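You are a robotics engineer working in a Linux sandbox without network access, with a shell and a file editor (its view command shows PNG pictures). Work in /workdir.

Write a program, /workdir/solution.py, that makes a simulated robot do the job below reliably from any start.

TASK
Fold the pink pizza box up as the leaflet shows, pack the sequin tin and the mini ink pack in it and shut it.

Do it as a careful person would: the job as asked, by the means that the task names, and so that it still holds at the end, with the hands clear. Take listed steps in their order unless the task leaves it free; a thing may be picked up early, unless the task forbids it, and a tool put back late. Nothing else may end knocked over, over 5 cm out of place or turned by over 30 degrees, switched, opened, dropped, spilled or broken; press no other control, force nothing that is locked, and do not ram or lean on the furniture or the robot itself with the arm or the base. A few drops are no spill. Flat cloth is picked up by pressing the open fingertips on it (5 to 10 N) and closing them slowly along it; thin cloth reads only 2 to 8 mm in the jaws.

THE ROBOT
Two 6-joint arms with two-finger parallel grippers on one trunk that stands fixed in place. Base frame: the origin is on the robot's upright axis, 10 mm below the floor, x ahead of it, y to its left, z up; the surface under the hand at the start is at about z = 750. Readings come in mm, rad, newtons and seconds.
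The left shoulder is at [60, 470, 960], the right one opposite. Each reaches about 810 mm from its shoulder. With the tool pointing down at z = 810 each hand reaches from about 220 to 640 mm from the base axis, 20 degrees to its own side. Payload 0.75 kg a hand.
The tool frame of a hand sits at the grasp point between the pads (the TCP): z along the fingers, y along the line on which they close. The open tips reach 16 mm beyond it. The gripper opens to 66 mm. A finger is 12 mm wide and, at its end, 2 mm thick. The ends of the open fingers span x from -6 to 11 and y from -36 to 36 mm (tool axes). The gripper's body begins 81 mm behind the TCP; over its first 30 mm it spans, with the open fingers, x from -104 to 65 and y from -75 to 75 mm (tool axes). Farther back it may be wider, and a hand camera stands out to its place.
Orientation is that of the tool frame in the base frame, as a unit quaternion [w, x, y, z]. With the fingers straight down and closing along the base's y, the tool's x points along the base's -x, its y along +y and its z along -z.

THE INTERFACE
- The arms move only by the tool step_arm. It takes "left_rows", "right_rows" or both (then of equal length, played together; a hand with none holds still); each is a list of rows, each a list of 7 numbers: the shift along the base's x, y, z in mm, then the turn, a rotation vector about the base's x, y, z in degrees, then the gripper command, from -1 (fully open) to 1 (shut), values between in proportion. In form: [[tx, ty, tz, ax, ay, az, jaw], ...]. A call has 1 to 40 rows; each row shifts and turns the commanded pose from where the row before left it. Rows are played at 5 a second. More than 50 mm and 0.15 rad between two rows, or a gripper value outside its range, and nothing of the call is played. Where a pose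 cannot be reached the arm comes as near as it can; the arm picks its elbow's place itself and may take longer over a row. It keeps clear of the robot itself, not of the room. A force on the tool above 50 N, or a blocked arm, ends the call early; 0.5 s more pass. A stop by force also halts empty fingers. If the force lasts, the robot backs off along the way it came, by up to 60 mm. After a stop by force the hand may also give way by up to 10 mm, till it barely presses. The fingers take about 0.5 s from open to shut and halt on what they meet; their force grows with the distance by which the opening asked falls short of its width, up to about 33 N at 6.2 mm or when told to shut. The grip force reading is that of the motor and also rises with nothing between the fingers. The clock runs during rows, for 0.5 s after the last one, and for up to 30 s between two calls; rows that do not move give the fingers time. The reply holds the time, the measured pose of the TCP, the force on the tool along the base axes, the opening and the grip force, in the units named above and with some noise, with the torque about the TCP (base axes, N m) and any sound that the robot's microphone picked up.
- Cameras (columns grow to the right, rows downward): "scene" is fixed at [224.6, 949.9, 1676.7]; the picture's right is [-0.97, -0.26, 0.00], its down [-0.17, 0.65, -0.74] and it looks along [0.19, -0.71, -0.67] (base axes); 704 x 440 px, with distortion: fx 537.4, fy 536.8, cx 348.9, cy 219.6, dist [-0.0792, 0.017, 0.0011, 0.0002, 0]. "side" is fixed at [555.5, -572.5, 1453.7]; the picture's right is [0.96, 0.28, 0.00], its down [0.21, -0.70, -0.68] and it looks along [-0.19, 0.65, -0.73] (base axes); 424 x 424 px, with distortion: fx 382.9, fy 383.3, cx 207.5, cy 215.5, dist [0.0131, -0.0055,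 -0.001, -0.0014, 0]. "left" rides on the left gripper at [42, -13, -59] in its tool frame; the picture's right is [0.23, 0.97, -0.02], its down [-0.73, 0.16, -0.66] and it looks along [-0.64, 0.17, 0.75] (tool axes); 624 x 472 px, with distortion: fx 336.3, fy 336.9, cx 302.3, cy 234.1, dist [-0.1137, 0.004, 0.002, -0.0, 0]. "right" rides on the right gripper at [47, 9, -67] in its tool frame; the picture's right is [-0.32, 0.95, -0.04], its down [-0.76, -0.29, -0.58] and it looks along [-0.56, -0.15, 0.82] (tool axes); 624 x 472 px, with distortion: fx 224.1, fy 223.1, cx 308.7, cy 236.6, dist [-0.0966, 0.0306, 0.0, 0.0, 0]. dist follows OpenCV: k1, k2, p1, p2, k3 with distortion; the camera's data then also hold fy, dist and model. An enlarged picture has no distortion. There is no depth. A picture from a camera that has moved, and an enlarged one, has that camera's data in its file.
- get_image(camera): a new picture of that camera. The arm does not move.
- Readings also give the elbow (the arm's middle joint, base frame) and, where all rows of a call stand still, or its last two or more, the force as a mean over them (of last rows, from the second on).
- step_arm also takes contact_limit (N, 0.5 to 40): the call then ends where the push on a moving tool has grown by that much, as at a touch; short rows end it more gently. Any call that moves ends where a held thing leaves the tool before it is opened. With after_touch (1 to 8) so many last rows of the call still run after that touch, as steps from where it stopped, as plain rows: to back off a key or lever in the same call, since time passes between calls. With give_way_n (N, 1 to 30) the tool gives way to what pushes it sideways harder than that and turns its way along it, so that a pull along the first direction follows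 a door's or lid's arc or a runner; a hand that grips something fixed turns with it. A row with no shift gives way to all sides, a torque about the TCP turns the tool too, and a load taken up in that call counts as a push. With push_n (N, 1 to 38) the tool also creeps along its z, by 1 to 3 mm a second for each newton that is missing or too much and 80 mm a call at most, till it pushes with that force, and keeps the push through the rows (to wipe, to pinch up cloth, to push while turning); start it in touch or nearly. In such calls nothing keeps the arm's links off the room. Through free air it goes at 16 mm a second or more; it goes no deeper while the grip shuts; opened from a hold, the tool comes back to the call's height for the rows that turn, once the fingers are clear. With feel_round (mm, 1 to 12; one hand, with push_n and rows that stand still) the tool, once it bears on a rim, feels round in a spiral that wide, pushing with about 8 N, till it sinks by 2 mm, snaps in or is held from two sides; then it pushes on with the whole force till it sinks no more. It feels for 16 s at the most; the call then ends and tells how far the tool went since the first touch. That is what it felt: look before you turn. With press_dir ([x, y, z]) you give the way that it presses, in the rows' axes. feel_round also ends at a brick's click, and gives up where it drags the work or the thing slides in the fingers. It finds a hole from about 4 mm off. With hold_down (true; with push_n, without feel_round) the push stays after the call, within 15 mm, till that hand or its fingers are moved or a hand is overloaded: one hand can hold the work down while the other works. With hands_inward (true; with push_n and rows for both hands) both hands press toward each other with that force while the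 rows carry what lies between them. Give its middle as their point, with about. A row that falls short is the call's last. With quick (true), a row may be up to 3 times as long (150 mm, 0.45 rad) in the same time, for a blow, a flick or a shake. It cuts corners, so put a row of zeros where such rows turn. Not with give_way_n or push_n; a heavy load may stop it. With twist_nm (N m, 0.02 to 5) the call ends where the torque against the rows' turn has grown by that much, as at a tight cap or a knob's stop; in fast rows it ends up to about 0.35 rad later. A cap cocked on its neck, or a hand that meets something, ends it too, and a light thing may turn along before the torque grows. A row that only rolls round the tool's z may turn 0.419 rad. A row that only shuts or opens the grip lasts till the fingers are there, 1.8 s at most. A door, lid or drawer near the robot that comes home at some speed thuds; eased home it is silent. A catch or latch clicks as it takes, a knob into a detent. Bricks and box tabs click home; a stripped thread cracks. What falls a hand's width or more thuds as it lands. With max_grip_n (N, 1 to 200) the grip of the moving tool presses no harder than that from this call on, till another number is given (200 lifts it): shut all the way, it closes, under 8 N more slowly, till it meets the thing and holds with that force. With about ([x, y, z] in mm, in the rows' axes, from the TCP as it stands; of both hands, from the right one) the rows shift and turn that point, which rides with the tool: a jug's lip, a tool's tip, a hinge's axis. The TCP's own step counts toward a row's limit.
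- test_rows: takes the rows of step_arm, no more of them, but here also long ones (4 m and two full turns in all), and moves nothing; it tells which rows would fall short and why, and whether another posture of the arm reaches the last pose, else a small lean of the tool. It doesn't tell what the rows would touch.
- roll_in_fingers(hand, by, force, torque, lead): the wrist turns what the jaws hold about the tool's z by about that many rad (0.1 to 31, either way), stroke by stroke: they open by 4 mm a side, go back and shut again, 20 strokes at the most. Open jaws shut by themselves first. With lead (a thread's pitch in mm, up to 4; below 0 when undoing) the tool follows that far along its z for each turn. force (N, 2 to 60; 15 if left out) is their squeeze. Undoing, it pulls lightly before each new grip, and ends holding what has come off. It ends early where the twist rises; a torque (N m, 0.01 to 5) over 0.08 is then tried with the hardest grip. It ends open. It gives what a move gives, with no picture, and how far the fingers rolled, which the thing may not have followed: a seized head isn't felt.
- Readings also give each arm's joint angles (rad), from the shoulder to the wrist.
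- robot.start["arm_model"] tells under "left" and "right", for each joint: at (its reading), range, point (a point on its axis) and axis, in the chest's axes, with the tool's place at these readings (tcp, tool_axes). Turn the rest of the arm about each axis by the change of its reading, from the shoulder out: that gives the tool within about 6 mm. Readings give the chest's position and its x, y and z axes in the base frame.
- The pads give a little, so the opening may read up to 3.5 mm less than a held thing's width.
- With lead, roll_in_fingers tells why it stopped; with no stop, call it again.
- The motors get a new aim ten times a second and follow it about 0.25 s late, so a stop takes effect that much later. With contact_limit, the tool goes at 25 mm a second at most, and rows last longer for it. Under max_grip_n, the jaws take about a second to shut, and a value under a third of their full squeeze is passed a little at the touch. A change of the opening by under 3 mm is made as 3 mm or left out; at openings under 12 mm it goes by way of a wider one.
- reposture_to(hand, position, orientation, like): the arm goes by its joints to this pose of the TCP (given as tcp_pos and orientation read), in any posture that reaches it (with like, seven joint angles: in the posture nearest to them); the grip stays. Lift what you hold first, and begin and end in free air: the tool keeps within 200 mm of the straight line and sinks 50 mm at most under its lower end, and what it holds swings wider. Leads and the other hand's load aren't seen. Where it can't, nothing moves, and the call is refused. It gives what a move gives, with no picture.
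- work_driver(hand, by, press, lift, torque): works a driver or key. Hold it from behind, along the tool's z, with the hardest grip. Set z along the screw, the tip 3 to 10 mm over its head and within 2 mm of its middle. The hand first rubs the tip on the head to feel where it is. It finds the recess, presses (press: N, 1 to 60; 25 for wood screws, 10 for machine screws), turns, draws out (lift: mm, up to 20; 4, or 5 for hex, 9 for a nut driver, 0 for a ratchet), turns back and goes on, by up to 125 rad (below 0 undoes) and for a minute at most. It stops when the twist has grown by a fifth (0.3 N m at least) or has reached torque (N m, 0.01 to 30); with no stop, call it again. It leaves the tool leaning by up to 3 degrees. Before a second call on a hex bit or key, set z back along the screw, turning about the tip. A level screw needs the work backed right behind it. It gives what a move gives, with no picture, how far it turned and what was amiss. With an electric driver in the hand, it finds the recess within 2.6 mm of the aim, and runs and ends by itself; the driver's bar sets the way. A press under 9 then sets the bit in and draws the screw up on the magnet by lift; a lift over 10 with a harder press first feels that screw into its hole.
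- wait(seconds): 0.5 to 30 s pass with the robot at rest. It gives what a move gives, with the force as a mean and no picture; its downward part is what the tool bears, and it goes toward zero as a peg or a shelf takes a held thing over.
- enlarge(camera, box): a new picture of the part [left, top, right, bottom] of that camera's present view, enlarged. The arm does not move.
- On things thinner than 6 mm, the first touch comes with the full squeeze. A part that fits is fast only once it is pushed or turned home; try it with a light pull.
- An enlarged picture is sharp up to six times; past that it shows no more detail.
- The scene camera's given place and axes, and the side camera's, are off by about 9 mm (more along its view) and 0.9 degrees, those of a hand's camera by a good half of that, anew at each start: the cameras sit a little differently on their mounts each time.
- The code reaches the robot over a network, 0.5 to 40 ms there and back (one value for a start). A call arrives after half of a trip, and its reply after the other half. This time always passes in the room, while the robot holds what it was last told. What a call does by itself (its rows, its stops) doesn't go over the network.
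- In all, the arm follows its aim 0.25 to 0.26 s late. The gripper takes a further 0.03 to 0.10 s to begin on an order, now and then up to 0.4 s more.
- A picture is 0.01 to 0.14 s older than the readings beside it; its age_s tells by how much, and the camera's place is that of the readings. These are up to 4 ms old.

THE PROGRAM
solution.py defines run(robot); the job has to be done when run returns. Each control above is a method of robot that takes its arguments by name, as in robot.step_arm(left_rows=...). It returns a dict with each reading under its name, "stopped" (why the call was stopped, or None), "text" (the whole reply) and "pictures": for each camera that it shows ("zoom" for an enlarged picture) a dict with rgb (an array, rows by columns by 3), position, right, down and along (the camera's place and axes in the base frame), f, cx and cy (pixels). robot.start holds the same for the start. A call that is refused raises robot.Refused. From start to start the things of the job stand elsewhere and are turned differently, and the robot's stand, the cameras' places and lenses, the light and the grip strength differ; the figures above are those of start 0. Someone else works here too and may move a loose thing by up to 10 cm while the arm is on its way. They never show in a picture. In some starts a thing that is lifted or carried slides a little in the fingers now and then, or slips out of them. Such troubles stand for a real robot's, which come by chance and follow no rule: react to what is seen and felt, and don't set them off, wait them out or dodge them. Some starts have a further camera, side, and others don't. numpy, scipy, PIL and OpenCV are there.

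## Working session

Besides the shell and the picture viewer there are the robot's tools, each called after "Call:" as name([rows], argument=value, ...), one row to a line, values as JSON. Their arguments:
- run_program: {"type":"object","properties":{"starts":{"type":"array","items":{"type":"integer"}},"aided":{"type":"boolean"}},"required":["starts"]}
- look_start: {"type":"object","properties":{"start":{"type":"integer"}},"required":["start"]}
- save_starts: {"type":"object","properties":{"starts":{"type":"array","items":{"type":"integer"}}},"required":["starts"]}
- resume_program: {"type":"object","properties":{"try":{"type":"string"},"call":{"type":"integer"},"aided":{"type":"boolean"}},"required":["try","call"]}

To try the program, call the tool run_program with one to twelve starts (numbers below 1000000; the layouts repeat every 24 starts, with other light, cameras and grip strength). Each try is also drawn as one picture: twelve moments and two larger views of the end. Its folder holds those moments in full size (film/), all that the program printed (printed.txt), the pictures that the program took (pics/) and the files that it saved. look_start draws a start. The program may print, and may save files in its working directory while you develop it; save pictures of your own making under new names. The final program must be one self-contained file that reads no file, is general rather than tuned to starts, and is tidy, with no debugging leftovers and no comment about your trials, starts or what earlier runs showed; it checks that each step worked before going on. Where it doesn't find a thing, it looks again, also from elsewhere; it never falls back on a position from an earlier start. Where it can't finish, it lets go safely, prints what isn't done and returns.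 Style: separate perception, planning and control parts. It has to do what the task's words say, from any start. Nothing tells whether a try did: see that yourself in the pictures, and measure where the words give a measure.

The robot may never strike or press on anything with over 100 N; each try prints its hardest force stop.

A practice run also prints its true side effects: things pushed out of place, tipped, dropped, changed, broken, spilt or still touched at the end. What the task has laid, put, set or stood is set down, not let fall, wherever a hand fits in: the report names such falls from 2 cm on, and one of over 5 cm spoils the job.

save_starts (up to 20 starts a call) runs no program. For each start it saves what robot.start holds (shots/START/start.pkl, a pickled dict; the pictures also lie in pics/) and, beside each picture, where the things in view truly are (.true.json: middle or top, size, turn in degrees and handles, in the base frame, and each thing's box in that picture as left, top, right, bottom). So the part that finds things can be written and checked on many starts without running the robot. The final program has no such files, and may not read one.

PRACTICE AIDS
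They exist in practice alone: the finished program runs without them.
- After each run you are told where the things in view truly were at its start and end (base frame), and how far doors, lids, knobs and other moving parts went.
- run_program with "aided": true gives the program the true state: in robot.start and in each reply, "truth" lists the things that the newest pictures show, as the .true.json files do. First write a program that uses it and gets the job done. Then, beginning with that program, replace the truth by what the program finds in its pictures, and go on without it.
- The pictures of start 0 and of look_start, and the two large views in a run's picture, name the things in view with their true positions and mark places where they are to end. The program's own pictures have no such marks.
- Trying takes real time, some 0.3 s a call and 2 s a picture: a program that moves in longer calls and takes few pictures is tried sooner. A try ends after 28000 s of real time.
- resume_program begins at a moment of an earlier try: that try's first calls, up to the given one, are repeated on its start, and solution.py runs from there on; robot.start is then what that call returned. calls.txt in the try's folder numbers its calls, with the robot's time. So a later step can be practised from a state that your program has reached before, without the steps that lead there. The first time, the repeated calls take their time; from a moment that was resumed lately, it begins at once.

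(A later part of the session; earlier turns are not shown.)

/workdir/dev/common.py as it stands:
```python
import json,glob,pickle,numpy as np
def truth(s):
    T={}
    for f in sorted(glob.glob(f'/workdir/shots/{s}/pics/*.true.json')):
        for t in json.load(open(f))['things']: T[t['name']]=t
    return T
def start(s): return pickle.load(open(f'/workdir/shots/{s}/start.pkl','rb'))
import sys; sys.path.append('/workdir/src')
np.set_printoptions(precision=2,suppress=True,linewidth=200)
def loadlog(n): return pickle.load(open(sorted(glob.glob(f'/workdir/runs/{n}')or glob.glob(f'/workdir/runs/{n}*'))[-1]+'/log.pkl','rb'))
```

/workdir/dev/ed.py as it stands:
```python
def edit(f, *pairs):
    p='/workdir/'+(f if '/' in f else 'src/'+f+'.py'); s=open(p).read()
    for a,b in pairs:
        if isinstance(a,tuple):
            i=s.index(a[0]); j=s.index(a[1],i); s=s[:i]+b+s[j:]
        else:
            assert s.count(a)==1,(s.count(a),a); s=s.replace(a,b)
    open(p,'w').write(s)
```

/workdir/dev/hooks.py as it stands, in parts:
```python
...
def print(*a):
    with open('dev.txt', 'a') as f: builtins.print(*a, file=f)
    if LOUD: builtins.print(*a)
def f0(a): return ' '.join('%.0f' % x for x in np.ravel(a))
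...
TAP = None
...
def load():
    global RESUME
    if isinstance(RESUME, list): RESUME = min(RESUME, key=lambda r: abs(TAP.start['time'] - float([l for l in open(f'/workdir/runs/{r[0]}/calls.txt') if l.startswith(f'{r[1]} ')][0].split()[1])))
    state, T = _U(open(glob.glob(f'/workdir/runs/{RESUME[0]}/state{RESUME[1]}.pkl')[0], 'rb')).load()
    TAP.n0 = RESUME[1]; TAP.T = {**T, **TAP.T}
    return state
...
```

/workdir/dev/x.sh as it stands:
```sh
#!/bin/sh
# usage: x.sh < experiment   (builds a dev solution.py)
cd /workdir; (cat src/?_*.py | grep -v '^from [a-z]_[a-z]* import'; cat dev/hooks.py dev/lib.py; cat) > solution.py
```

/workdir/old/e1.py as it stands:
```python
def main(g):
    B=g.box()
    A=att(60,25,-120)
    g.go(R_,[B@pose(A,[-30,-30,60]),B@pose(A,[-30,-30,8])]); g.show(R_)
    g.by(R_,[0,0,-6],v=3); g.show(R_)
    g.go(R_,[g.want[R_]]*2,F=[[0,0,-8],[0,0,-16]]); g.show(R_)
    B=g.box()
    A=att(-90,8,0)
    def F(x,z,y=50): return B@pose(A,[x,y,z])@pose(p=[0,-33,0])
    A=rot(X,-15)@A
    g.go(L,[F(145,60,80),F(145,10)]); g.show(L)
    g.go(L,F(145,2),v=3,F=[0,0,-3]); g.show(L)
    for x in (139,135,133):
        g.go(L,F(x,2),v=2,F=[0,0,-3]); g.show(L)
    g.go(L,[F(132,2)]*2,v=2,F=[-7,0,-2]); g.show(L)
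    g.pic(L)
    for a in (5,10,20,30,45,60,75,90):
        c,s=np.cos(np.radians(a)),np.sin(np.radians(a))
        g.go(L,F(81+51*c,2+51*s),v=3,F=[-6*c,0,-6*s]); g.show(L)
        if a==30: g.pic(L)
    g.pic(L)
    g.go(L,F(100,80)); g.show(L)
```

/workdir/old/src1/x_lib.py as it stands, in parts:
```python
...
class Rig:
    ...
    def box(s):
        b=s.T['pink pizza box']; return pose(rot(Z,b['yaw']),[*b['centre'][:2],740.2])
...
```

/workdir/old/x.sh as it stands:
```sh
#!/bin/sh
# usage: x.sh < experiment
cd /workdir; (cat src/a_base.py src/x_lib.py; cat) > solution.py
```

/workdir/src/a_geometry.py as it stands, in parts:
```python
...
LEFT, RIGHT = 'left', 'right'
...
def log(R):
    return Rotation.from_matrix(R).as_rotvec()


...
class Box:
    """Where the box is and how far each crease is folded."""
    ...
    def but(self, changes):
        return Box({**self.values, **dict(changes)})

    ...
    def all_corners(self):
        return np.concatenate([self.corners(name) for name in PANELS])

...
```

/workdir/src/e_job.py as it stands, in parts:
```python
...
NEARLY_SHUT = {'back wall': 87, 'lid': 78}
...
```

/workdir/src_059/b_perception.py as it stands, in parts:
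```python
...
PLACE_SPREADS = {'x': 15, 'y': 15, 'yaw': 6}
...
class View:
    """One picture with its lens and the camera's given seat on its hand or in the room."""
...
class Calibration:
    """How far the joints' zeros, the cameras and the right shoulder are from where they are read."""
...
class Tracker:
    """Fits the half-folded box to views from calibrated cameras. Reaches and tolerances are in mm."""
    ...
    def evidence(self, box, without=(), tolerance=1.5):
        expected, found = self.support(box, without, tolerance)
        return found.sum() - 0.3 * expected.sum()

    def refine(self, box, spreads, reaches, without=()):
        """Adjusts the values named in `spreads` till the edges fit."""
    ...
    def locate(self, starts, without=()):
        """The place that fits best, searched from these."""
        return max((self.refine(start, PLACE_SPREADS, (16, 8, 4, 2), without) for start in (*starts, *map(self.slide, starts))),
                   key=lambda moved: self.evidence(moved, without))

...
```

View /workdir/dev/a.png

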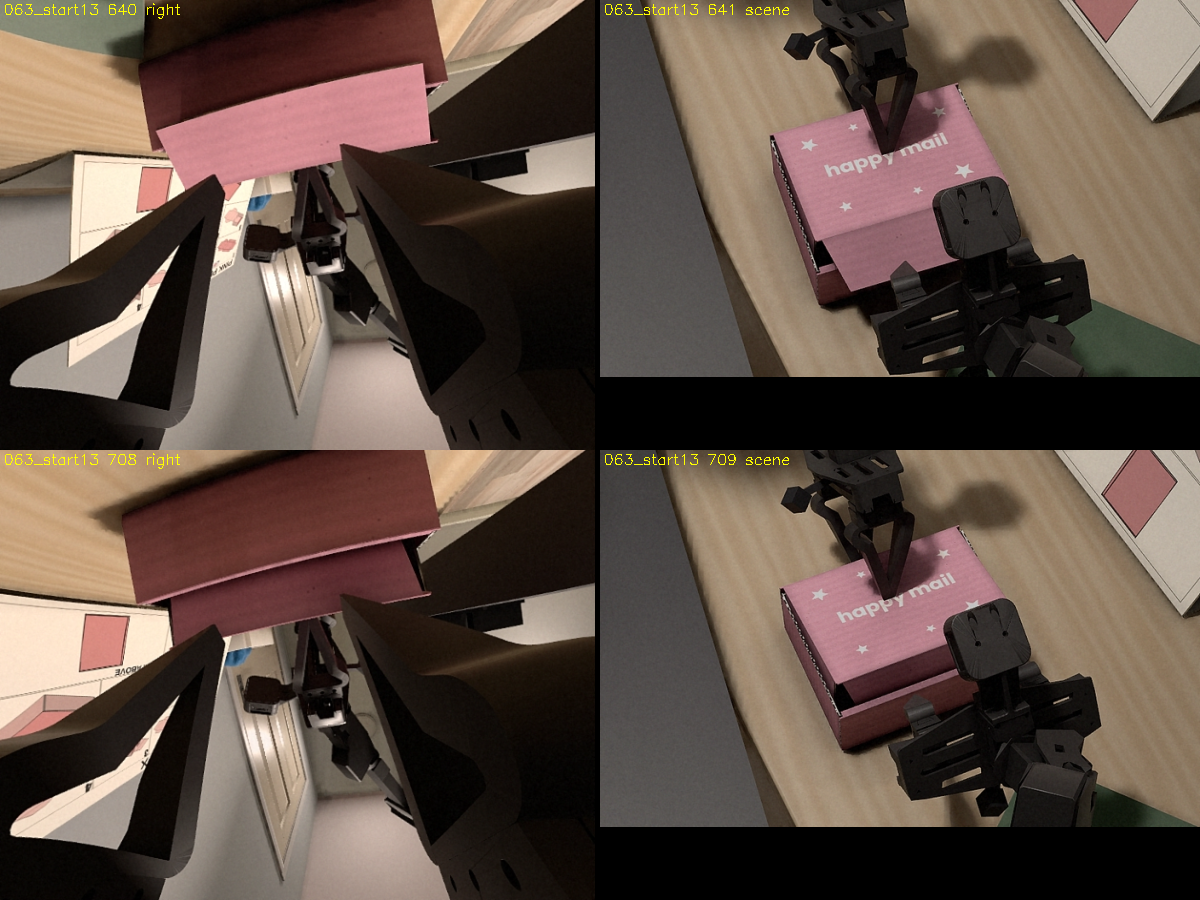

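```bash
cd /workdir/dev; cat > fl.py <<'E'
from looks import *
import time
d='/workdir/runs/063_start13'; L=pickle.load(open(d+'/log.pkl','rb')); N=[n for n in pickle.load(open(d+'/notes.pkl','rb')) if n[0]=='look']
for call,note in ((640,N[0]),(708,N[2])):
    _,n0,n,before,exp_,loose,truth,errors,levels=note
    i=call-601; views=[View(L[j][1]['camera'],list(L[j][2]['pictures'].values())[0],L[i-1][2]) for j in (i,i+1)]
    print([t['centre'] for t in L[i][2]['truth'] if t['name']=='pink pizza box'], before['x'],before['y'])
    for dx,dy,da in ((0,0,0),(8,0,0),(-8,0,2),(0,10,0),(0,-10,-2)):
        b=Box(before); b=b.but({'x':b['x']+dx,'y':b['y']+dy,'yaw':b['yaw']+da,'back wall':87,'lid':79})
        tr=Tracker(views,Calibration(errors),levels,b.all_corners().mean(0)); t0=time.time()
        out=[]
        for a in (b['lid flap'],95):
            s=tr.refine(tr.locate([b.but({'lid flap':a})]),{**PLACE_SPREADS,'back wall':2,'lid':2,'lid flap':3},(6,3,2))
            out.append('%.0f: %s'%(tr.evidence(s),np.round([s[k] for k in ('x','y','yaw','back wall','lid','lid flap')])))
        print(call,dx,dy,out,'%.1f'%(time.time()-t0))
E
python3 fl.py
```

```text
[[329.0, 109.0, 744.0]] 332.06565875417283 115.48941978212261
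640 0 0 ['106: [325. 114.   1.  88.  78.  56.]', '67: [325. 114.   1.  88.  78.  95.]'] 0.6
640 8 0 ['105: [325. 114.   1.  88.  78.  56.]', '67: [325. 114.   1.  88.  78.  95.]'] 0.7
640 -8 0 ['106: [325. 114.   1.  88.  78.  56.]', '67: [325. 114.   1.  88.  78.  95.]'] 0.6
640 0 10 ['103: [325. 114.   1.  88.  78.  56.]', '66: [325. 114.   1.  88.  78.  95.]'] 0.6
640 0 -10 ['106: [325. 114.   1.  88.  78.  56.]', '68: [325. 114.   1.  88.  78.  95.]'] 0.6
[[331.0, 160.0, 744.0]] 323.32165875465836 161.97382070847286
708 0 0 ['109: [326. 165.   6.  88.  77.  55.]', '149: [326. 165.   6.  88.  77.  92.]'] 0.6
708 8 0 ['109: [326. 165.   6.  88.  77.  55.]', '148: [326. 165.   6.  88.  77.  92.]'] 0.6
708 -8 0 ['109: [326. 165.   6.  88.  77.  55.]', '149: [326. 165.   6.  88.  77.  92.]'] 0.6
708 0 10 ['109: [326. 165.   6.  88.  77.  55.]', '147: [326. 165.   6.  88.  77.  92.]'] 0.6
708 0 -10 ['109: [326. 165.   6.  88.  77.  55.]', '148: [326. 165.   6.  88.  77.  92.]'] 0.6
```

```bash
cd /workdir/dev; cat > /tmp/e.py <<'E'
from ed import edit
edit('b_perception',
("    def track(self, box",'''    def likeliest(self, guesses, loose):
        """The one of these boxes that fits best, once its place and its loose creases are adjusted."""
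        spreads = {**PLACE_SPREADS, **dict.fromkeys(loose, 2)}
        return max((self.refine(self.locate([guess]), spreads, (6, 3, 2)) for guess in guesses), key=self.evidence)

    def track(self, box'''))
edit('e_job',
("NEARLY_SHUT = {'back wall': 87, 'lid': 78}","TUCKED = {'back wall': 87, 'lid': 79, 'lid flap': 95}"),
(("        box = self.box.but(NEARLY_SHUT)","    # ---- Moving"),'''        tucked = self.box.but(TUCKED)
        tracker = self.eyes.tracker((RIGHT, 'scene'), tucked.all_corners(), 60)
        seen = tracker.likeliest([tucked, tucked.but({'lid flap': 52}), tucked.but({'lid flap': 64})], TUCKED)
        print(TAP.n, 'flap', f0([seen[k] for k in TUCKED]), f0([tracker.evidence(seen.but({'lid flap': a})) for a in (55, 65, 93)]))
        return seen['lid flap'] > 80

'''))
E
PYTHONPATH=. python3 /tmp/e.py; ./x.sh < e1.py; df -h /workdir | tail -1; du -sh ../runs; timeout 500 python3 fake.py '059_start1[58]' 2>&1 | tail -8; ./x.sh < e1.py
```

```text
/dev/vda        252G   12G   71G  14% /
9.5G	../runs
    try: getattr(job,name)(*[G[a] for a in args])
         ~~~~~~~~~~~~~~~~~^^^^^^^^^^^^^^^^^^^^^^^
  File "<string>", line 2178, in shut
  File "<string>", line 1905, in until
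  File "<string>", line 2170, in close
  File "<string>", line 2193, in tuck_flap
  File "<string>", line 1845, in flap_is_inside
AttributeError: 'x' object has no attribute 'likeliest'
```

```bash
cd /workdir/dev; cat fake.py
```

```text
"""kinematic dry run of the dev build from saved survey states: fake.py RUNGLOB"""
import sys,glob,os,runpy
os.chdir('/tmp'); src=open('/workdir/solution.py').read()
for d in sorted(sum([glob.glob('/workdir/runs/'+a) for a in sys.argv[1:]],[])):
    G={'__name__':'sol'}; exec(src,G); globals().update({k:v for k,v in G.items() if k not in('print','__name__')}); out=[]
    fs=sorted(glob.glob(d+'/state*.pkl'),key=lambda f:int(f.split('state')[1][:-4]))
    if not fs: continue
    class F:
        T={}; n=0; log=[]
        def step_arm(s,**k):
            r=dict(job.rig.reply,stopped=None,heard='click, click')
            for h,a in job.rig.arms.items():
                r[h+'_joint angles']=list(np.insert(a.aim*([-1,1,1,-1,1,-1] if h=='left' else 1),2,0))
            return r
        wait=step_arm
    G['TAP']=F(); (job,_),_=G['_U'](open(fs[0],'rb')).load(); G['print']=lambda *a:out.append(' '.join(map(str,a)).strip().replace('move to ','>')); G['show']=lambda *a:0
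    def look(j):
        j.box=j.box.but(j.expected); j.expected={}; c=j.box.all_corners(); j.go_look(LEFT,(c.min(0)+c.max(0))/2,attitude(*BOX_SEARCH[0][:3]),BOX_SEARCH[0][3])
    def find(j,items,near):
        for *t,h,_ in ITEM_SEARCH[:2]: j.go_look(RIGHT,near,attitude(*t),h)
    Job.look=look; Job.find_items=find; Job.look_closely=lambda *a:0; Job.sight=lambda *a:np.eye(4); job.loose=set(); job.prying_tilts={}; job.fit=1; Rig.squeeze=lambda *a:9; Rig.width=lambda *a:6; Job.holds=lambda *a:True; job.space.packed=[]; Job.recover=lambda j:0
    for a in job.rig.arms.values(): a.push=0; a.behind=np.zeros(6)
    Eyes.tracker=lambda *a:type('x',(),{'has_moved':lambda *a:False})()
    for st in STAGES[1:]:
        name,*args=st.split(); out.append('|'+name.split('_')[-2:][0][:4])
        try: getattr(job,name)(*[G[a] for a in args])
        except Trouble as e: out.append('FAILED %s'%e); break
    print(d.split('start')[1],*out)
import resource; print(resource.getrusage(0).ru_maxrss/1e3,'MB')
```

Call:
run_program(starts=[10,13,14,16,17,19,20,21,22,23,3,5], aided=true)

```text
start 10: the program ran to its end; ended at 774 s after 449 calls; force stops 1, the hardest at 57 N; side effects: none; picture: runs/064_start10/film.png
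truly, at the start (base frame, mm): pink pizza box middle [309.0, 173.0, 736.0], turned -6.0 degrees; sequin tin middle [311.0, -204.0, 751.0], turned 57.0 degrees; pink pizza box inside top [309.0, 174.0, 737.0], turned -6.0 degrees; mini ink pack middle [307.0, -111.0, 751.0], turned -144.0 degrees; small project board middle [307.0, -169.0, 739.0], turned -2.0 degrees; tea towel middle [587.0, -220.0, 762.0], its own corners [[568.0, -176.0, 740.0], [677.0, -195.0, 746.0], [690.0, -259.0, 819.0], [489.0, -322.0, 747.0]], 23% lying open; grey tub middle [584.0, -202.0, 775.0], turned -97.0 degrees; pink pizza box inner wall middle [295.0, 26.0, 736.0], turned to 0.0 degrees (shut 90.0, open 0.0); pink pizza box front wall middle [300.0, 82.0, 736.0], turned to -0.0 degrees (shut 90.0, open 0.0); pink pizza box wall top middle [297.0, 54.0, 736.0], turned to -0.0 degrees (shut 90.0, open 0.0); pink pizza box left front ear middle [194.0, 92.0, 736.0], turned to -0.0 degrees (shut 90.0, open 0.0); pink pizza box left side middle [202.0, 183.0, 736.0], turned to -0.0 degrees (shut 90.0, open 0.0); pink pizza box right front ear middle [406.0, 71.0, 736.0], turned to -0.0 degrees (shut 90.0, open 0.0); pink pizza box right side middle [415.0, 162.0, 736.0], turned to -0.0 degrees (shut 90.0, open 0.0); pink pizza box back wall middle [318.0, 263.0, 736.0], turned to -0.0 degrees (shut 90.0, open 0.0); teal dotty washi roll middle [323.0, -479.0, 742.0], turned -113.0 degrees
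truly, at the end (base frame, mm): pink pizza box middle [446.0, 235.0, 736.0], turned 8.0 degrees; sequin tin middle [311.0, -204.0, 751.0], turned 57.0 degrees; pink pizza box inside top [446.0, 237.0, 737.0], turned 8.0 degrees; mini ink pack middle [307.0, -111.0, 751.0], turned -144.0 degrees; small project board middle [307.0, -169.0, 739.0], turned -2.0 degrees; pink pizza box lid middle [422.0, 412.0, 736.0], turned to 0.0 degrees (shut 90.0, open 0.0); pink pizza box lid flap middle [411.0, 494.0, 736.0], turned to 0.0 degrees (shut 90.0, open 0.0); pink pizza box right back ear middle [520.0, 336.0, 761.0], turned to 0.2 degrees (shut 90.0, open 0.0); pink pizza box left lid wing middle [325.0, 402.0, 736.0], turned to 0.6 degrees (shut 90.0, open 0.0); pink pizza box right lid wing middle [518.0, 428.0, 736.0], turned to 0.1 degrees (shut 90.0, open 0.0); teal dotty washi roll middle [323.0, -479.0, 742.0], turned -113.0 degrees; pink pizza box back wall middle [434.0, 325.0, 736.0], turned to -0.0 degrees (shut 90.0, open 0.0); purple dotty washi roll middle [185.0, -449.0, 742.0], turned -54.0 degrees; pink pizza box left back ear middle [328.0, 310.0, 736.0], turned to 1.1 degrees (shut 90.0, open 0.0); tea towel middle [587.0, -220.0, 762.0], its own corners [[568.0, -176.0, 740.0], [677.0, -195.0, 746.0], [690.0, -259.0, 819.0], [489.0, -322.0, 747.0]], 23% lying open; grey tub middle [584.0, -202.0, 775.0], turned -97.0 degrees
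truly, parts that move: pink pizza box inner wall turns from 90 (shut) to 0 (open) degrees: 0 at the start, 0 to 0 on the way, 0 at the end; pink pizza box front wall turns from 90 (shut) to 0 (open) degrees: -0 at the start, -0 to 0.8 on the way, 0.2 at the end; pink pizza box wall top turns from 90 (shut) to 0 (open) degrees: -0 at the start, -0 to -0 on the way, 0 at the end; pink pizza box left front ear turns from 90 (shut) to 0 (open) degrees: -0 at the start, -0 to 1.3 on the way, 1 at the end; pink pizza box left side turns from 90 (shut) to 0 (open) degrees: -0 at the start, -0 to 1.4 on the way, 0 at the end; pink pizza box right front ear turns from 90 (shut) to 0 (open) degrees: -0 at the start, -1.2 to 0.1 on the way, -0.9 at the end; pink pizza box right side turns from 90 (shut) to 0 (open) degrees: -0 at the start, -0 to 136.4 on the way, 76.5 at the end; pink pizza box back wall turns from 90 (shut) to 0 (open) degrees: -0 at the start, -0.7 to -0 on the way, -0 at the end
FAILED fold_side_walls the left side does not stay up

start 13: the program ran to its end; ended at 1590 s after 749 calls; force stops 0; side effects: none; picture: runs/064_start13/film.png
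truly, at the start (base frame, mm): pink pizza box middle [347.0, 165.0, 744.0], turned 5.0 degrees; sequin tin middle [397.0, -33.0, 761.0], turned 95.0 degrees; pink pizza box inside top [347.0, 166.0, 745.0], turned 5.0 degrees; mini ink pack middle [448.0, -100.0, 760.0], turned -62.0 degrees; pink pizza box back wall middle [339.0, 255.0, 744.0], turned to 0.0 degrees (shut 90.0, open 0.0); pink pizza box right back ear middle [445.0, 264.0, 744.0], turned to 0.0 degrees (shut 90.0, open 0.0); pink pizza box right side middle [453.0, 174.0, 744.0], turned to 0.0 degrees (shut 90.0, open 0.0); pink pizza box lid middle [331.0, 342.0, 744.0], turned to 0.0 degrees (shut 90.0, open 0.0); pink pizza box left back ear middle [233.0, 245.0, 744.0], turned to -0.0 degrees (shut 90.0, open 0.0); pink pizza box left side middle [240.0, 155.0, 744.0], turned to -0.0 degrees (shut 90.0, open 0.0); pink pizza box front wall middle [355.0, 74.0, 744.0], turned to 0.0 degrees (shut 90.0, open 0.0); pink pizza box right lid wing middle [428.0, 354.0, 744.0], turned to 0.0 degrees (shut 90.0, open 0.0); small project board middle [431.0, -85.0, 748.0], turned -137.0 degrees; pink pizza box right front ear middle [461.0, 83.0, 744.0], turned to -0.0 degrees (shut 90.0, open 0.0); pink pizza box wall top middle [357.0, 46.0, 744.0], turned to -0.1 degrees (shut 90.0, open 0.0); pink pizza box inner wall middle [360.0, 18.0, 744.0], turned to -0.1 degrees (shut 90.0, open 0.0)
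truly, at the end (base frame, mm): pink pizza box middle [331.0, 122.0, 744.0], turned 1.0 degrees; sequin tin middle [361.0, 128.0, 753.0], turned 93.0 degrees; pink pizza box inside top [331.0, 123.0, 745.0], turned 1.0 degrees; mini ink pack middle [300.0, 124.0, 753.0], turned -89.0 degrees; purple dotty washi roll middle [448.0, -379.0, 750.0], turned -11.0 degrees; small project board middle [427.0, -93.0, 747.0], turned -136.0 degrees; pink pizza box right back ear middle [383.0, 185.0, 770.0], turned to 89.5 degrees (shut 90.0, open 0.0); pink pizza box back wall middle [330.0, 187.0, 770.0], turned to 87.8 degrees (shut 90.0, open 0.0); teal dotty washi roll middle [550.0, -425.0, 750.0], turned -121.0 degrees; pizza box leaflet middle [623.0, 344.0, 875.0], turned -79.0 degrees; pink pizza box lid middle [331.0, 127.0, 793.0], turned to 95.0 degrees (shut 90.0, open 0.0); pink pizza box left back ear middle [277.0, 183.0, 770.0], turned to 89.5 degrees (shut 90.0, open 0.0); orange dotty washi roll middle [512.0, -498.0, 750.0], turned 178.0 degrees; green dotty washi roll middle [421.0, -548.0, 750.0], turned -101.0 degrees; pink pizza box right lid wing middle [408.0, 126.0, 773.0], turned to 91.3 degrees (shut 90.0, open 0.0); pink pizza box wall top middle [332.0, 59.0, 796.0], turned to 95.0 degrees (shut 90.0, open 0.0)
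truly, parts that move: pink pizza box back wall turns from 90 (shut) to 0 (open) degrees: 0 at the start, -1 to 90.5 on the way, 87.8 at the end; pink pizza box right back ear turns from 90 (shut) to 0 (open) degrees: 0 at the start, 0 to 144.8 on the way, 89.5 at the end; pink pizza box right side turns from 90 (shut) to 0 (open) degrees: 0 at the start, 0 to 135.7 on the way, 89.8 at the end; pink pizza box lid turns from 90 (shut) to 0 (open) degrees: 0 at the start, -8.1 to 95.1 on the way, 95 at the end; pink pizza box left back ear turns from 90 (shut) to 0 (open) degrees: -0 at the start, -0.7 to 146.7 on the way, 89.5 at the end; pink pizza box left side turns from 90 (shut) to 0 (open) degrees: -0 at the start, -0 to 135.5 on the way, 89.8 at the end; pink pizza box front wall turns from 90 (shut) to 0 (open) degrees: 0 at the start, -1.7 to 90.5 on the way, 89.5 at the end; pink pizza box right lid wing turns from 90 (shut) to 0 (open) degrees: 0 at the start, 0 to 153.1 on the way, 91.3 at the end
DONE

start 14: the program ran to its end; ended at 1322 s after 610 calls; force stops 0; side effects: none; picture: runs/064_start14/film.png
truly, at the start (base frame, mm): pink pizza box middle [399.0, 142.0, 736.0], turned 1.0 degrees; sequin tin middle [368.0, -232.0, 751.0], turned -52.0 degrees; pink pizza box inside top [399.0, 144.0, 737.0], turned 1.0 degrees; mini ink pack middle [313.0, -201.0, 751.0], turned -121.0 degrees; pink pizza box left side middle [292.0, 140.0, 736.0], turned to -0.0 degrees (shut 90.0, open 0.0); pink pizza box left front ear middle [294.0, 49.0, 736.0], turned to -0.0 degrees (shut 90.0, open 0.0); pink pizza box front wall middle [401.0, 52.0, 736.0], turned to -0.0 degrees (shut 90.0, open 0.0); pink pizza box wall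 top middle [402.0, 23.0, 736.0], turned to -0.0 degrees (shut 90.0, open 0.0); pink pizza box inner wall middle [402.0, -5.0, 736.0], turned to -0.0 degrees (shut 90.0, open 0.0); pink pizza box left back ear middle [291.0, 230.0, 736.0], turned to 0.0 degrees (shut 90.0, open 0.0); pink pizza box back wall middle [398.0, 233.0, 736.0], turned to -0.0 degrees (shut 90.0, open 0.0); pink pizza box right side middle [506.0, 144.0, 736.0], turned to -0.0 degrees (shut 90.0, open 0.0); pink pizza box right front ear middle [508.0, 53.0, 736.0], turned to -0.0 degrees (shut 90.0, open 0.0); small project board middle [340.0, -218.0, 739.0], turned 66.0 degrees; pink pizza box right back ear middle [504.0, 234.0, 736.0], turned to 0.0 degrees (shut 90.0, open 0.0); pink pizza box left lid wing middle [299.0, 322.0, 736.0], turned to 0.0 degrees (shut 90.0, open 0.0)
truly, at the end (base frame, mm): pink pizza box middle [387.0, 104.0, 736.0], turned -5.0 degrees; sequin tin middle [419.0, 102.0, 745.0], turned -73.0 degrees; pink pizza box inside top [387.0, 105.0, 737.0], turned -5.0 degrees; mini ink pack middle [356.0, 108.0, 746.0], turned 86.0 degrees; small project board middle [339.0, -218.0, 739.0], turned 66.0 degrees; pink pizza box back wall middle [393.0, 170.0, 762.0], turned to 87.8 degrees (shut 90.0, open 0.0); pink pizza box lid middle [387.0, 110.0, 785.0], turned to 95.0 degrees (shut 90.0, open 0.0); pink pizza box left back ear middle [339.0, 171.0, 762.0], turned to 89.5 degrees (shut 90.0, open 0.0); pink pizza box right back ear middle [445.0, 162.0, 761.0], turned to 89.5 degrees (shut 90.0, open 0.0); pink pizza box wall top middle [381.0, 42.0, 788.0], turned to 95.5 degrees (shut 90.0, open 0.0); pink pizza box left lid wing middle [310.0, 114.0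, 765.0], turned to 90.1 degrees (shut 90.0, open 0.0); pink pizza box right lid wing middle [464.0, 101.0, 765.0], turned to 90.6 degrees (shut 90.0, open 0.0); pink pizza box left side middle [306.0, 111.0, 762.0], turned to 89.8 degrees (shut 90.0, open 0.0); pink pizza box right side middle [467.0, 97.0, 762.0], turned to 91.0 degrees (shut 90.0, open 0.0); pink pizza box front wall middle [381.0, 40.0, 762.0], turned to 89.5 degrees (shut 90.0, open 0.0); pink pizza box left front ear middle [330.0, 47.0, 762.0], turned to 89.6 degrees (shut 90.0, open 0.0)
truly, parts that move: pink pizza box left side turns from 90 (shut) to 0 (open) degrees: -0 at the start, -0 to 134.3 on the way, 89.8 at the end; pink pizza box left front ear turns from 90 (shut) to 0 (open) degrees: -0 at the start, -0.6 to 146.6 on the way, 89.6 at the end; pink pizza box front wall turns from 90 (shut) to 0 (open) degrees: -0 at the start, -2.2 to 90.5 on the way, 89.5 at the end; pink pizza box wall top turns from 90 (shut) to 0 (open) degrees: -0 at the start, -4.8 to 97 on the way, 95.5 at the end; pink pizza box inner wall turns from 90 (shut) to 0 (open) degrees: -0 at the start, -3.7 to 131.1 on the way, 83.7 at the end; pink pizza box left back ear turns from 90 (shut) to 0 (open) degrees: 0 at the start, -0.3 to 147.6 on the way, 89.5 at the end; pink pizza box back wall turns from 90 (shut) to 0 (open) degrees: -0 at the start, -1.1 to 90.5 on the way, 87.8 at the end; pink pizza box right side turns from 90 (shut) to 0 (open) degrees: -0 at the start, -0 to 136.9 on the way, 91 at the end
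DONE

start 16: the program ran to its end; ended at 1450 s after 637 calls; force stops 0; side effects: none; picture: runs/064_start16/film.png
truly, at the start (base frame, mm): pink pizza box middle [388.0, 100.0, 747.0], turned -42.0 degrees; sequin tin middle [312.0, -162.0, 761.0], turned -176.0 degrees; pink pizza box inside top [389.0, 101.0, 748.0], turned -42.0 degrees; mini ink pack middle [279.0, -236.0, 762.0], turned 18.0 degrees; pink pizza box left side middle [308.0, 171.0, 747.0], turned to -0.0 degrees (shut 90.0, open 0.0); tea towel middle [606.0, -390.0, 773.0], its own corners [[591.0, -345.0, 751.0], [698.0, -375.0, 757.0], [705.0, -439.0, 830.0], [498.0, -483.0, 758.0]], 23% lying open; grey tub middle [604.0, -372.0, 786.0], turned -103.0 degrees; pink pizza box left front ear middle [247.0, 103.0, 747.0], turned to -0.0 degrees (shut 90.0, open 0.0); pink pizza box front wall middle [327.0, 32.0, 747.0], turned to -0.0 degrees (shut 90.0, open 0.0); pink pizza box wall top middle [308.0, 11.0, 747.0], turned to -0.0 degrees (shut 90.0, open 0.0); pink pizza box left back ear middle [369.0, 238.0, 747.0], turned to 0.0 degrees (shut 90.0, open 0.0); pink pizza box back wall middle [449.0, 167.0, 747.0], turned to -0.0 degrees (shut 90.0, open 0.0); pink pizza box inner wall middle [290.0, -10.0, 747.0], turned to 0.0 degrees (shut 90.0, open 0.0); pink pizza box right side middle [468.0, 28.0, 747.0], turned to -0.0 degrees (shut 90.0, open 0.0); pink pizza box right front ear middle [406.0, -40.0, 747.0], turned to -0.0 degrees (shut 90.0, open 0.0); pink pizza box right back ear middle [528.0, 95.0, 747.0], turned to 0.0 degrees (shut 90.0, open 0.0)
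truly, at the end (base frame, mm): pink pizza box middle [369.0, 116.0, 747.0], turned -6.0 degrees; sequin tin middle [397.0, 119.0, 756.0], turned 178.0 degrees; pink pizza box inside top [369.0, 118.0, 748.0], turned -6.0 degrees; mini ink pack middle [335.0, 125.0, 756.0], turned -95.0 degrees; small project board middle [281.0, -214.0, 750.0], turned 150.0 degrees; pink pizza box back wall middle [376.0, 182.0, 773.0], turned to 87.8 degrees (shut 90.0, open 0.0); pink pizza box left back ear middle [322.0, 184.0, 773.0], turned to 89.5 degrees (shut 90.0, open 0.0); pink pizza box lid middle [370.0, 122.0, 796.0], turned to 95.0 degrees (shut 90.0, open 0.0); pink pizza box right back ear middle [428.0, 173.0, 772.0], turned to 89.6 degrees (shut 90.0, open 0.0); grey tub middle [604.0, -372.0, 786.0], turned -103.0 degrees; pink pizza box wall top middle [363.0, 54.0, 799.0], turned to 96.0 degrees (shut 90.0, open 0.0); tea towel middle [606.0, -390.0, 773.0], its own corners [[591.0, -345.0, 751.0], [698.0, -375.0, 757.0], [705.0, -439.0, 830.0], [498.0, -483.0, 758.0]], 23% lying open; pink pizza box left lid wing middle [292.0, 127.0, 776.0], turned to 90.0 degrees (shut 90.0, open 0.0); pink pizza box left side middle [289.0, 125.0, 773.0], turned to 89.8 degrees (shut 90.0, open 0.0); pink pizza box front wall middle [363.0, 52.0, 773.0], turned to 89.5 degrees (shut 90.0, open 0.0); pink pizza box inner wall middle [363.0, 57.0, 773.0], turned to 83.2 degrees (shut 90.0, open 0.0)
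truly, parts that move: pink pizza box left side turns from 90 (shut) to 0 (open) degrees: -0 at the start, -0 to 135.8 on the way, 89.8 at the end; pink pizza box left front ear turns from 90 (shut) to 0 (open) degrees: -0 at the start, -0.2 to 147.6 on the way, 89.6 at the end; pink pizza box front wall turns from 90 (shut) to 0 (open) degrees: -0 at the start, -2.2 to 90.7 on the way, 89.5 at the end; pink pizza box wall top turns from 90 (shut) to 0 (open) degrees: -0 at the start, -4.6 to 97 on the way, 96 at the end; pink pizza box left back ear turns from 90 (shut) to 0 (open) degrees: 0 at the start, -0.5 to 146.7 on the way, 89.5 at the end; pink pizza box back wall turns from 90 (shut) to 0 (open) degrees: -0 at the start, -1.2 to 90.5 on the way, 87.8 at the end; pink pizza box inner wall turns from 90 (shut) to 0 (open) degrees: 0 at the start, -3.7 to 129.2 on the way, 83.2 at the end; pink pizza box right side turns from 90 (shut) to 0 (open) degrees: -0 at the start, -0 to 136.2 on the way, 91.4 at the end
DONE

start 17: the program ran to its end; ended at 1336 s after 541 calls; force stops 0; side effects: none; picture: runs/064_start17/film.png
truly, at the start (base frame, mm): pink pizza box middle [309.0, 43.0, 738.0], turned -7.0 degrees; sequin tin middle [443.0, -301.0, 752.0], turned -84.0 degrees; pink pizza box inside top [310.0, 45.0, 739.0], turned -7.0 degrees; mini ink pack middle [332.0, -324.0, 753.0], turned 147.0 degrees; pink pizza box right side middle [416.0, 31.0, 738.0], turned to -0.0 degrees (shut 90.0, open 0.0); pink pizza box back wall middle [320.0, 133.0, 738.0], turned to -0.0 degrees (shut 90.0, open 0.0); small project board middle [382.0, -301.0, 741.0], turned 96.0 degrees; pink pizza box front wall middle [299.0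, -47.0, 738.0], turned to -0.0 degrees (shut 90.0, open 0.0); pink pizza box right back ear middle [426.0, 120.0, 738.0], turned to 0.0 degrees (shut 90.0, open 0.0); pink pizza box right front ear middle [405.0, -60.0, 738.0], turned to -0.0 degrees (shut 90.0, open 0.0); pink pizza box wall top middle [295.0, -75.0, 738.0], turned to -0.0 degrees (shut 90.0, open 0.0); pink pizza box left side middle [203.0, 56.0, 738.0], turned to -0.0 degrees (shut 90.0, open 0.0); pink pizza box inner wall middle [292.0, -103.0, 738.0], turned to -0.0 degrees (shut 90.0, open 0.0); pink pizza box left back ear middle [214.0, 145.0, 738.0], turned to 0.0 degrees (shut 90.0, open 0.0); pink pizza box left front ear middle [193.0, -35.0, 738.0], turned to -0.0 degrees (shut 90.0, open 0.0); pink pizza box lid middle [330.0, 220.0, 738.0], turned to 0.0 degrees (shut 90.0, open 0.0)
truly, at the end (base frame, mm): pink pizza box middle [365.0, 131.0, 738.0], turned -12.0 degrees; sequin tin middle [394.0, 135.0, 747.0], turned -92.0 degrees; pink pizza box inside top [365.0, 132.0, 739.0], turned -12.0 degrees; mini ink pack middle [334.0, 150.0, 748.0], turned 79.0 degrees; small project board middle [382.0, -301.0, 741.0], turned 96.0 degrees; pink pizza box back wall middle [379.0, 195.0, 764.0], turned to 87.8 degrees (shut 90.0, open 0.0); pink pizza box left back ear middle [326.0, 204.0, 764.0], turned to 89.5 degrees (shut 90.0, open 0.0); pink pizza box lid middle [366.0, 137.0, 787.0], turned to 95.0 degrees (shut 90.0, open 0.0); pink pizza box right back ear middle [430.0, 181.0, 763.0], turned to 89.5 degrees (shut 90.0, open 0.0); pink pizza box left lid wing middle [289.0, 151.0, 767.0], turned to 89.4 degrees (shut 90.0, open 0.0); pink pizza box left side middle [286.0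, 149.0, 764.0], turned to 89.8 degrees (shut 90.0, open 0.0); pink pizza box right lid wing middle [441.0, 118.0, 767.0], turned to 88.9 degrees (shut 90.0, open 0.0); purple dotty washi roll middle [260.0, -555.0, 745.0], turned -66.0 degrees; pink pizza box right side middle [443.0, 114.0, 764.0], turned to 91.1 degrees (shut 90.0, open 0.0); pink pizza box wall top middle [351.0, 70.0, 790.0], turned to 95.7 degrees (shut 90.0, open 0.0); grey tub middle [648.0, -328.0, 777.0], turned -94.0 degrees
truly, parts that move: pink pizza box right side turns from 90 (shut) to 0 (open) degrees: -0 at the start, -0 to 136.4 on the way, 91.1 at the end; pink pizza box back wall turns from 90 (shut) to 0 (open) degrees: -0 at the start, -1.3 to 90.5 on the way, 87.8 at the end; pink pizza box front wall turns from 90 (shut) to 0 (open) degrees: -0 at the start, -2.7 to 90.5 on the way, 89.5 at the end; pink pizza box right back ear turns from 90 (shut) to 0 (open) degrees: 0 at the start, -0.2 to 149.7 on the way, 89.5 at the end; pink pizza box right front ear turns from 90 (shut) to 0 (open) degrees: -0 at the start, -0.5 to 147.6 on the way, 89.6 at the end; pink pizza box wall top turns from 90 (shut) to 0 (open) degrees: -0 at the start, -4.4 to 97.1 on the way, 95.7 at the end; pink pizza box left side turns from 90 (shut) to 0 (open) degrees: -0 at the start, -0 to 135.1 on the way, 89.8 at the end; pink pizza box inner wall turns from 90 (shut) to 0 (open) degrees: -0 at the start, -6.7 to 132.9 on the way, 83.5 at the end
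DONE

start 19: the program ran to its end; ended at 1311 s after 591 calls; force stops 0; side effects: none; picture: runs/064_start19/film.png
truly, at the start (base frame, mm): pink pizza box middle [453.0, 149.0, 734.0], turned -16.0 degrees; sequin tin middle [405.0, -235.0, 748.0], turned -99.0 degrees; pink pizza box inside top [453.0, 150.0, 735.0], turned -16.0 degrees; mini ink pack middle [444.0, -311.0, 749.0], turned 141.0 degrees; pink pizza box left side middle [350.0, 178.0, 734.0], turned to -0.0 degrees (shut 90.0, open 0.0); pink pizza box left front ear middle [325.0, 90.0, 734.0], turned to -0.0 degrees (shut 90.0, open 0.0); pink pizza box left back ear middle [375.0, 265.0, 734.0], turned to 0.0 degrees (shut 90.0, open 0.0); pink pizza box front wall middle [428.0, 62.0, 734.0], turned to -0.0 degrees (shut 90.0, open 0.0); pink pizza box back wall middle [478.0, 236.0, 734.0], turned to -0.0 degrees (shut 90.0, open 0.0); pink pizza box wall top middle [420.0, 34.0, 734.0], turned to -0.0 degrees (shut 90.0, open 0.0); pink pizza box inner wall middle [413.0, 7.0, 734.0], turned to -0.0 degrees (shut 90.0, open 0.0); small project board middle [431.0, -258.0, 737.0], turned -147.0 degrees; pink pizza box right side middle [556.0, 120.0, 734.0], turned to -0.0 degrees (shut 90.0, open 0.0); pink pizza box left lid wing middle [409.0, 350.0, 734.0], turned to 0.0 degrees (shut 90.0, open 0.0); pink pizza box lid middle [501.0, 320.0, 734.0], turned to 0.0 degrees (shut 90.0, open 0.0); pink pizza box right front ear middle [531.0, 32.0, 734.0], turned to -0.0 degrees (shut 90.0, open 0.0)
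truly, at the end (base frame, mm): pink pizza box middle [366.0, 105.0, 734.0], turned -6.0 degrees; sequin tin middle [397.0, 106.0, 742.0], turned -93.0 degrees; pink pizza box inside top [366.0, 106.0, 735.0], turned -6.0 degrees; mini ink pack middle [334.0, 114.0, 743.0], turned 84.0 degrees; small project board middle [431.0, -258.0, 737.0], turned -147.0 degrees; pink pizza box back wall middle [373.0, 170.0, 760.0], turned to 87.8 degrees (shut 90.0, open 0.0); pink pizza box left back ear middle [320.0, 173.0, 760.0], turned to 89.5 degrees (shut 90.0, open 0.0); pink pizza box lid middle [367.0, 110.0, 783.0], turned to 95.0 degrees (shut 90.0, open 0.0); pink pizza box right back ear middle [425.0, 161.0, 759.0], turned to 89.5 degrees (shut 90.0, open 0.0); pink pizza box left lid wing middle [290.0, 116.0, 763.0], turned to 90.6 degrees (shut 90.0, open 0.0); pink pizza box left side middle [285.0, 114.0, 760.0], turned to 89.8 degrees (shut 90.0, open 0.0); pink pizza box wall top middle [359.0, 43.0, 786.0], turned to 95.7 degrees (shut 90.0, open 0.0); pink pizza box right lid wing middle [443.0, 100.0, 763.0], turned to 90.4 degrees (shut 90.0, open 0.0); pink pizza box right side middle [446.0, 96.0, 760.0], turned to 90.5 degrees (shut 90.0, open 0.0); pink pizza box front wall middle [359.0, 40.0, 760.0], turned to 89.5 degrees (shut 90.0, open 0.0); pink pizza box inner wall middle [359.0, 45.0, 760.0], turned to 83.5 degrees (shut 90.0, open 0.0)
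truly, parts that move: pink pizza box left side turns from 90 (shut) to 0 (open) degrees: -0 at the start, -0 to 136 on the way, 89.8 at the end; pink pizza box left front ear turns from 90 (shut) to 0 (open) degrees: -0 at the start, -0.3 to 144.9 on the way, 89.6 at the end; pink pizza box left back ear turns from 90 (shut) to 0 (open) degrees: 0 at the start, -0.6 to 145.9 on the way, 89.5 at the end; pink pizza box front wall turns from 90 (shut) to 0 (open) degrees: -0 at the start, -3.3 to 90.5 on the way, 89.5 at the end; pink pizza box back wall turns from 90 (shut) to 0 (open) degrees: -0 at the start, -1.3 to 90.5 on the way, 87.8 at the end; pink pizza box wall top turns from 90 (shut) to 0 (open) degrees: -0 at the start, -4.8 to 96.9 on the way, 95.7 at the end; pink pizza box inner wall turns from 90 (shut) to 0 (open) degrees: -0 at the start, -4.9 to 130.7 on the way, 83.5 at the end; pink pizza box right side turns from 90 (shut) to 0 (open) degrees: -0 at the start, -0 to 135.9 on the way, 90.5 at the end
DONE

start 20: the program ran to its end; ended at 1546 s after 691 calls; force stops 0; side effects: none; picture: runs/064_start20/film.png
truly, at the start (base frame, mm): pink pizza box middle [422.0, 92.0, 733.0], turned 3.0 degrees; sequin tin middle [392.0, -278.0, 747.0], turned 9.0 degrees; pink pizza box inside top [422.0, 93.0, 734.0], turned 3.0 degrees; mini ink pack middle [327.0, -217.0, 749.0], turned 60.0 degrees; pink pizza box back wall middle [418.0, 182.0, 733.0], turned to -0.0 degrees (shut 90.0, open 0.0); pink pizza box left side middle [315.0, 87.0, 733.0], turned to -0.0 degrees (shut 90.0, open 0.0); pink pizza box left back ear middle [311.0, 177.0, 733.0], turned to 0.0 degrees (shut 90.0, open 0.0); small project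 board middle [345.0, -246.0, 736.0], turned 30.0 degrees; pink pizza box front wall middle [426.0, 1.0, 733.0], turned to -0.0 degrees (shut 90.0, open 0.0); pink pizza box right side middle [529.0, 97.0, 733.0], turned to -0.0 degrees (shut 90.0, open 0.0); pink pizza box right back ear middle [524.0, 187.0, 733.0], turned to 0.0 degrees (shut 90.0, open 0.0); pink pizza box lid middle [414.0, 269.0, 733.0], turned to 0.0 degrees (shut 90.0, open 0.0); pink pizza box left front ear middle [320.0, -5.0, 733.0], turned to -0.0 degrees (shut 90.0, open 0.0); pink pizza box wall top middle [428.0, -27.0, 733.0], turned to -0.0 degrees (shut 90.0, open 0.0); pink pizza box left lid wing middle [317.0, 268.0, 733.0], turned to 0.0 degrees (shut 90.0, open 0.0); teal dotty washi roll middle [453.0, -522.0, 740.0], turned -88.0 degrees
truly, at the end (base frame, mm): pink pizza box middle [365.0, 101.0, 733.0], turned -5.0 degrees; sequin tin middle [395.0, 107.0, 742.0], turned 7.0 degrees; pink pizza box inside top [365.0, 102.0, 734.0], turned -5.0 degrees; mini ink pack middle [332.0, 108.0, 743.0], turned 86.0 degrees; small project board middle [345.0, -246.0, 736.0], turned 30.0 degrees; pink pizza box back wall middle [370.0, 166.0, 759.0], turned to 87.8 degrees (shut 90.0, open 0.0); pink pizza box left back ear middle [317.0, 167.0, 759.0], turned to 89.5 degrees (shut 90.0, open 0.0); pink pizza box wall top middle [360.0, 39.0, 785.0], turned to 95.7 degrees (shut 90.0, open 0.0); pink pizza box right back ear middle [422.0, 159.0, 759.0], turned to 89.5 degrees (shut 90.0, open 0.0); pink pizza box lid middle [365.0, 107.0, 782.0], turned to 95.0 degrees (shut 90.0, open 0.0); purple dotty washi roll middle [378.0, -539.0, 740.0], turned -73.0 degrees; pink pizza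 box front wall middle [360.0, 36.0, 760.0], turned to 89.5 degrees (shut 90.0, open 0.0); teal dotty washi roll middle [453.0, -522.0, 740.0], turned -88.0 degrees; pink pizza box inner wall middle [360.0, 42.0, 759.0], turned to 83.6 degrees (shut 90.0, open 0.0); pink pizza box left front ear middle [308.0, 43.0, 759.0], turned to 89.6 degrees (shut 90.0, open 0.0); pink pizza box right front ear middle [411.0, 35.0, 759.0], turned to 89.6 degrees (shut 90.0, open 0.0)
truly, parts that move: pink pizza box back wall turns from 90 (shut) to 0 (open) degrees: -0 at the start, -1.2 to 90.5 on the way, 87.8 at the end; pink pizza box left side turns from 90 (shut) to 0 (open) degrees: -0 at the start, -0 to 135.1 on the way, 89.8 at the end; pink pizza box left back ear turns from 90 (shut) to 0 (open) degrees: 0 at the start, -0.1 to 146.1 on the way, 89.5 at the end; pink pizza box front wall turns from 90 (shut) to 0 (open) degrees: -0 at the start, -4.3 to 91.3 on the way, 89.5 at the end; pink pizza box right side turns from 90 (shut) to 0 (open) degrees: -0 at the start, -0 to 136.9 on the way, 91.2 at the end; pink pizza box right back ear turns from 90 (shut) to 0 (open) degrees: 0 at the start, -0.3 to 147.6 on the way, 89.5 at the end; pink pizza box lid turns from 90 (shut) to 0 (open) degrees: 0 at the start, -9.1 to 95 on the way, 95 at the end; pink pizza box left front ear turns from 90 (shut) to 0 (open) degrees: -0 at the start, -0.5 to 146.9 on the way, 89.6 at the end
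DONE

start 21: the program ran to its end; ended at 804 s after 464 calls; force stops 0; side effects: none; picture: runs/064_start21/film.png
truly, at the start (base frame, mm): pink pizza box middle [395.0, 155.0, 744.0], turned 7.0 degrees; sequin tin middle [475.0, -112.0, 760.0], turned 89.0 degrees; pink pizza box inside top [395.0, 157.0, 745.0], turned 7.0 degrees; mini ink pack middle [481.0, -212.0, 760.0], turned -95.0 degrees; pink pizza box left side middle [288.0, 143.0, 744.0], turned to -0.0 degrees (shut 90.0, open 0.0); pink pizza box left front ear middle [299.0, 52.0, 744.0], turned to -0.0 degrees (shut 90.0, open 0.0); pink pizza box front wall middle [405.0, 65.0, 744.0], turned to -0.0 degrees (shut 90.0, open 0.0); pink pizza box wall top middle [409.0, 37.0, 744.0], turned to -0.0 degrees (shut 90.0, open 0.0); pink pizza box inner wall middle [412.0, 9.0, 744.0], turned to -0.0 degrees (shut 90.0, open 0.0); pink pizza box left back ear middle [278.0, 232.0, 744.0], turned to 0.0 degrees (shut 90.0, open 0.0); pink pizza box back wall middle [384.0, 246.0, 744.0], turned to -0.0 degrees (shut 90.0, open 0.0); small project board middle [471.0, -174.0, 747.0], turned -177.0 degrees; pink pizza box right side middle [501.0, 168.0, 744.0], turned to -0.0 degrees (shut 90.0, open 0.0); pink pizza box right front ear middle [512.0, 77.0, 744.0], turned to -0.0 degrees (shut 90.0, open 0.0); pink pizza box right back ear middle [490.0, 257.0, 744.0], turned to 0.0 degrees (shut 90.0, open 0.0); pink pizza box left lid wing middle [277.0, 324.0, 744.0], turned to 0.0 degrees (shut 90.0, open 0.0)
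truly, at the end (base frame, mm): pink pizza box middle [436.0, 218.0, 744.0], turned 24.0 degrees; sequin tin middle [475.0, -112.0, 760.0], turned 89.0 degrees; pink pizza box inside top [435.0, 219.0, 745.0], turned 24.0 degrees; mini ink pack middle [481.0, -212.0, 760.0], turned -95.0 degrees; pink pizza box right back ear middle [480.0, 336.0, 769.0], turned to -0.2 degrees (shut 90.0, open 0.0); small project board middle [471.0, -174.0, 747.0], turned -177.0 degrees; pink pizza box right lid wing middle [452.0, 423.0, 744.0], turned to 0.5 degrees (shut 90.0, open 0.0); pink pizza box lid middle [365.0, 381.0, 744.0], turned to -0.0 degrees (shut 90.0, open 0.0); pink pizza box lid flap middle [332.0, 457.0, 744.0], turned to 0.1 degrees (shut 90.0, open 0.0); pink pizza box back wall middle [400.0, 301.0, 744.0], turned to 0.0 degrees (shut 90.0, open 0.0); purple dotty washi roll middle [335.0, -491.0, 750.0], turned -107.0 degrees; pink pizza box right side middle [516.0, 253.0, 769.0], turned to 74.5 degrees (shut 90.0, open 0.0); pink pizza box left lid wing middle [274.0, 345.0, 744.0], turned to 0.5 degrees (shut 90.0, open 0.0); teal dotty washi roll middle [421.0, -486.0, 750.0], turned -158.0 degrees; pink pizza box left back ear middle [302.0, 258.0, 745.0], turned to 0.3 degrees (shut 90.0, open 0.0); pink pizza box left side middle [338.0, 175.0, 744.0], turned to 1.3 degrees (shut 90.0, open 0.0)
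truly, parts that move: pink pizza box left side turns from 90 (shut) to 0 (open) degrees: -0 at the start, -0 to 1.3 on the way, 1.3 at the end; pink pizza box left front ear turns from 90 (shut) to 0 (open) degrees: -0 at the start, -0 to 0.8 on the way, 0.6 at the end; pink pizza box front wall turns from 90 (shut) to 0 (open) degrees: -0 at the start, -0 to 0.7 on the way, 0.2 at the end; pink pizza box wall top turns from 90 (shut) to 0 (open) degrees: -0 at the start, -0 to 0.2 on the way, 0.2 at the end; pink pizza box inner wall turns from 90 (shut) to 0 (open) degrees: -0 at the start, -0 to 0.2 on the way, 0.2 at the end; pink pizza box left back ear turns from 90 (shut) to 0 (open) degrees: 0 at the start, 0 to 0.3 on the way, 0.3 at the end; pink pizza box back wall turns from 90 (shut) to 0 (open) degrees: -0 at the start, -0.4 to 0.1 on the way, 0 at the end; pink pizza box right side turns from 90 (shut) to 0 (open) degrees: -0 at the start, -0 to 136.8 on the way, 74.5 at the end
FAILED fold_side_walls the left side does not stay up

start 22: the program ran to its end; ended at 1314 s after 598 calls; force stops 0; side effects: none; picture: runs/064_start22/film.png
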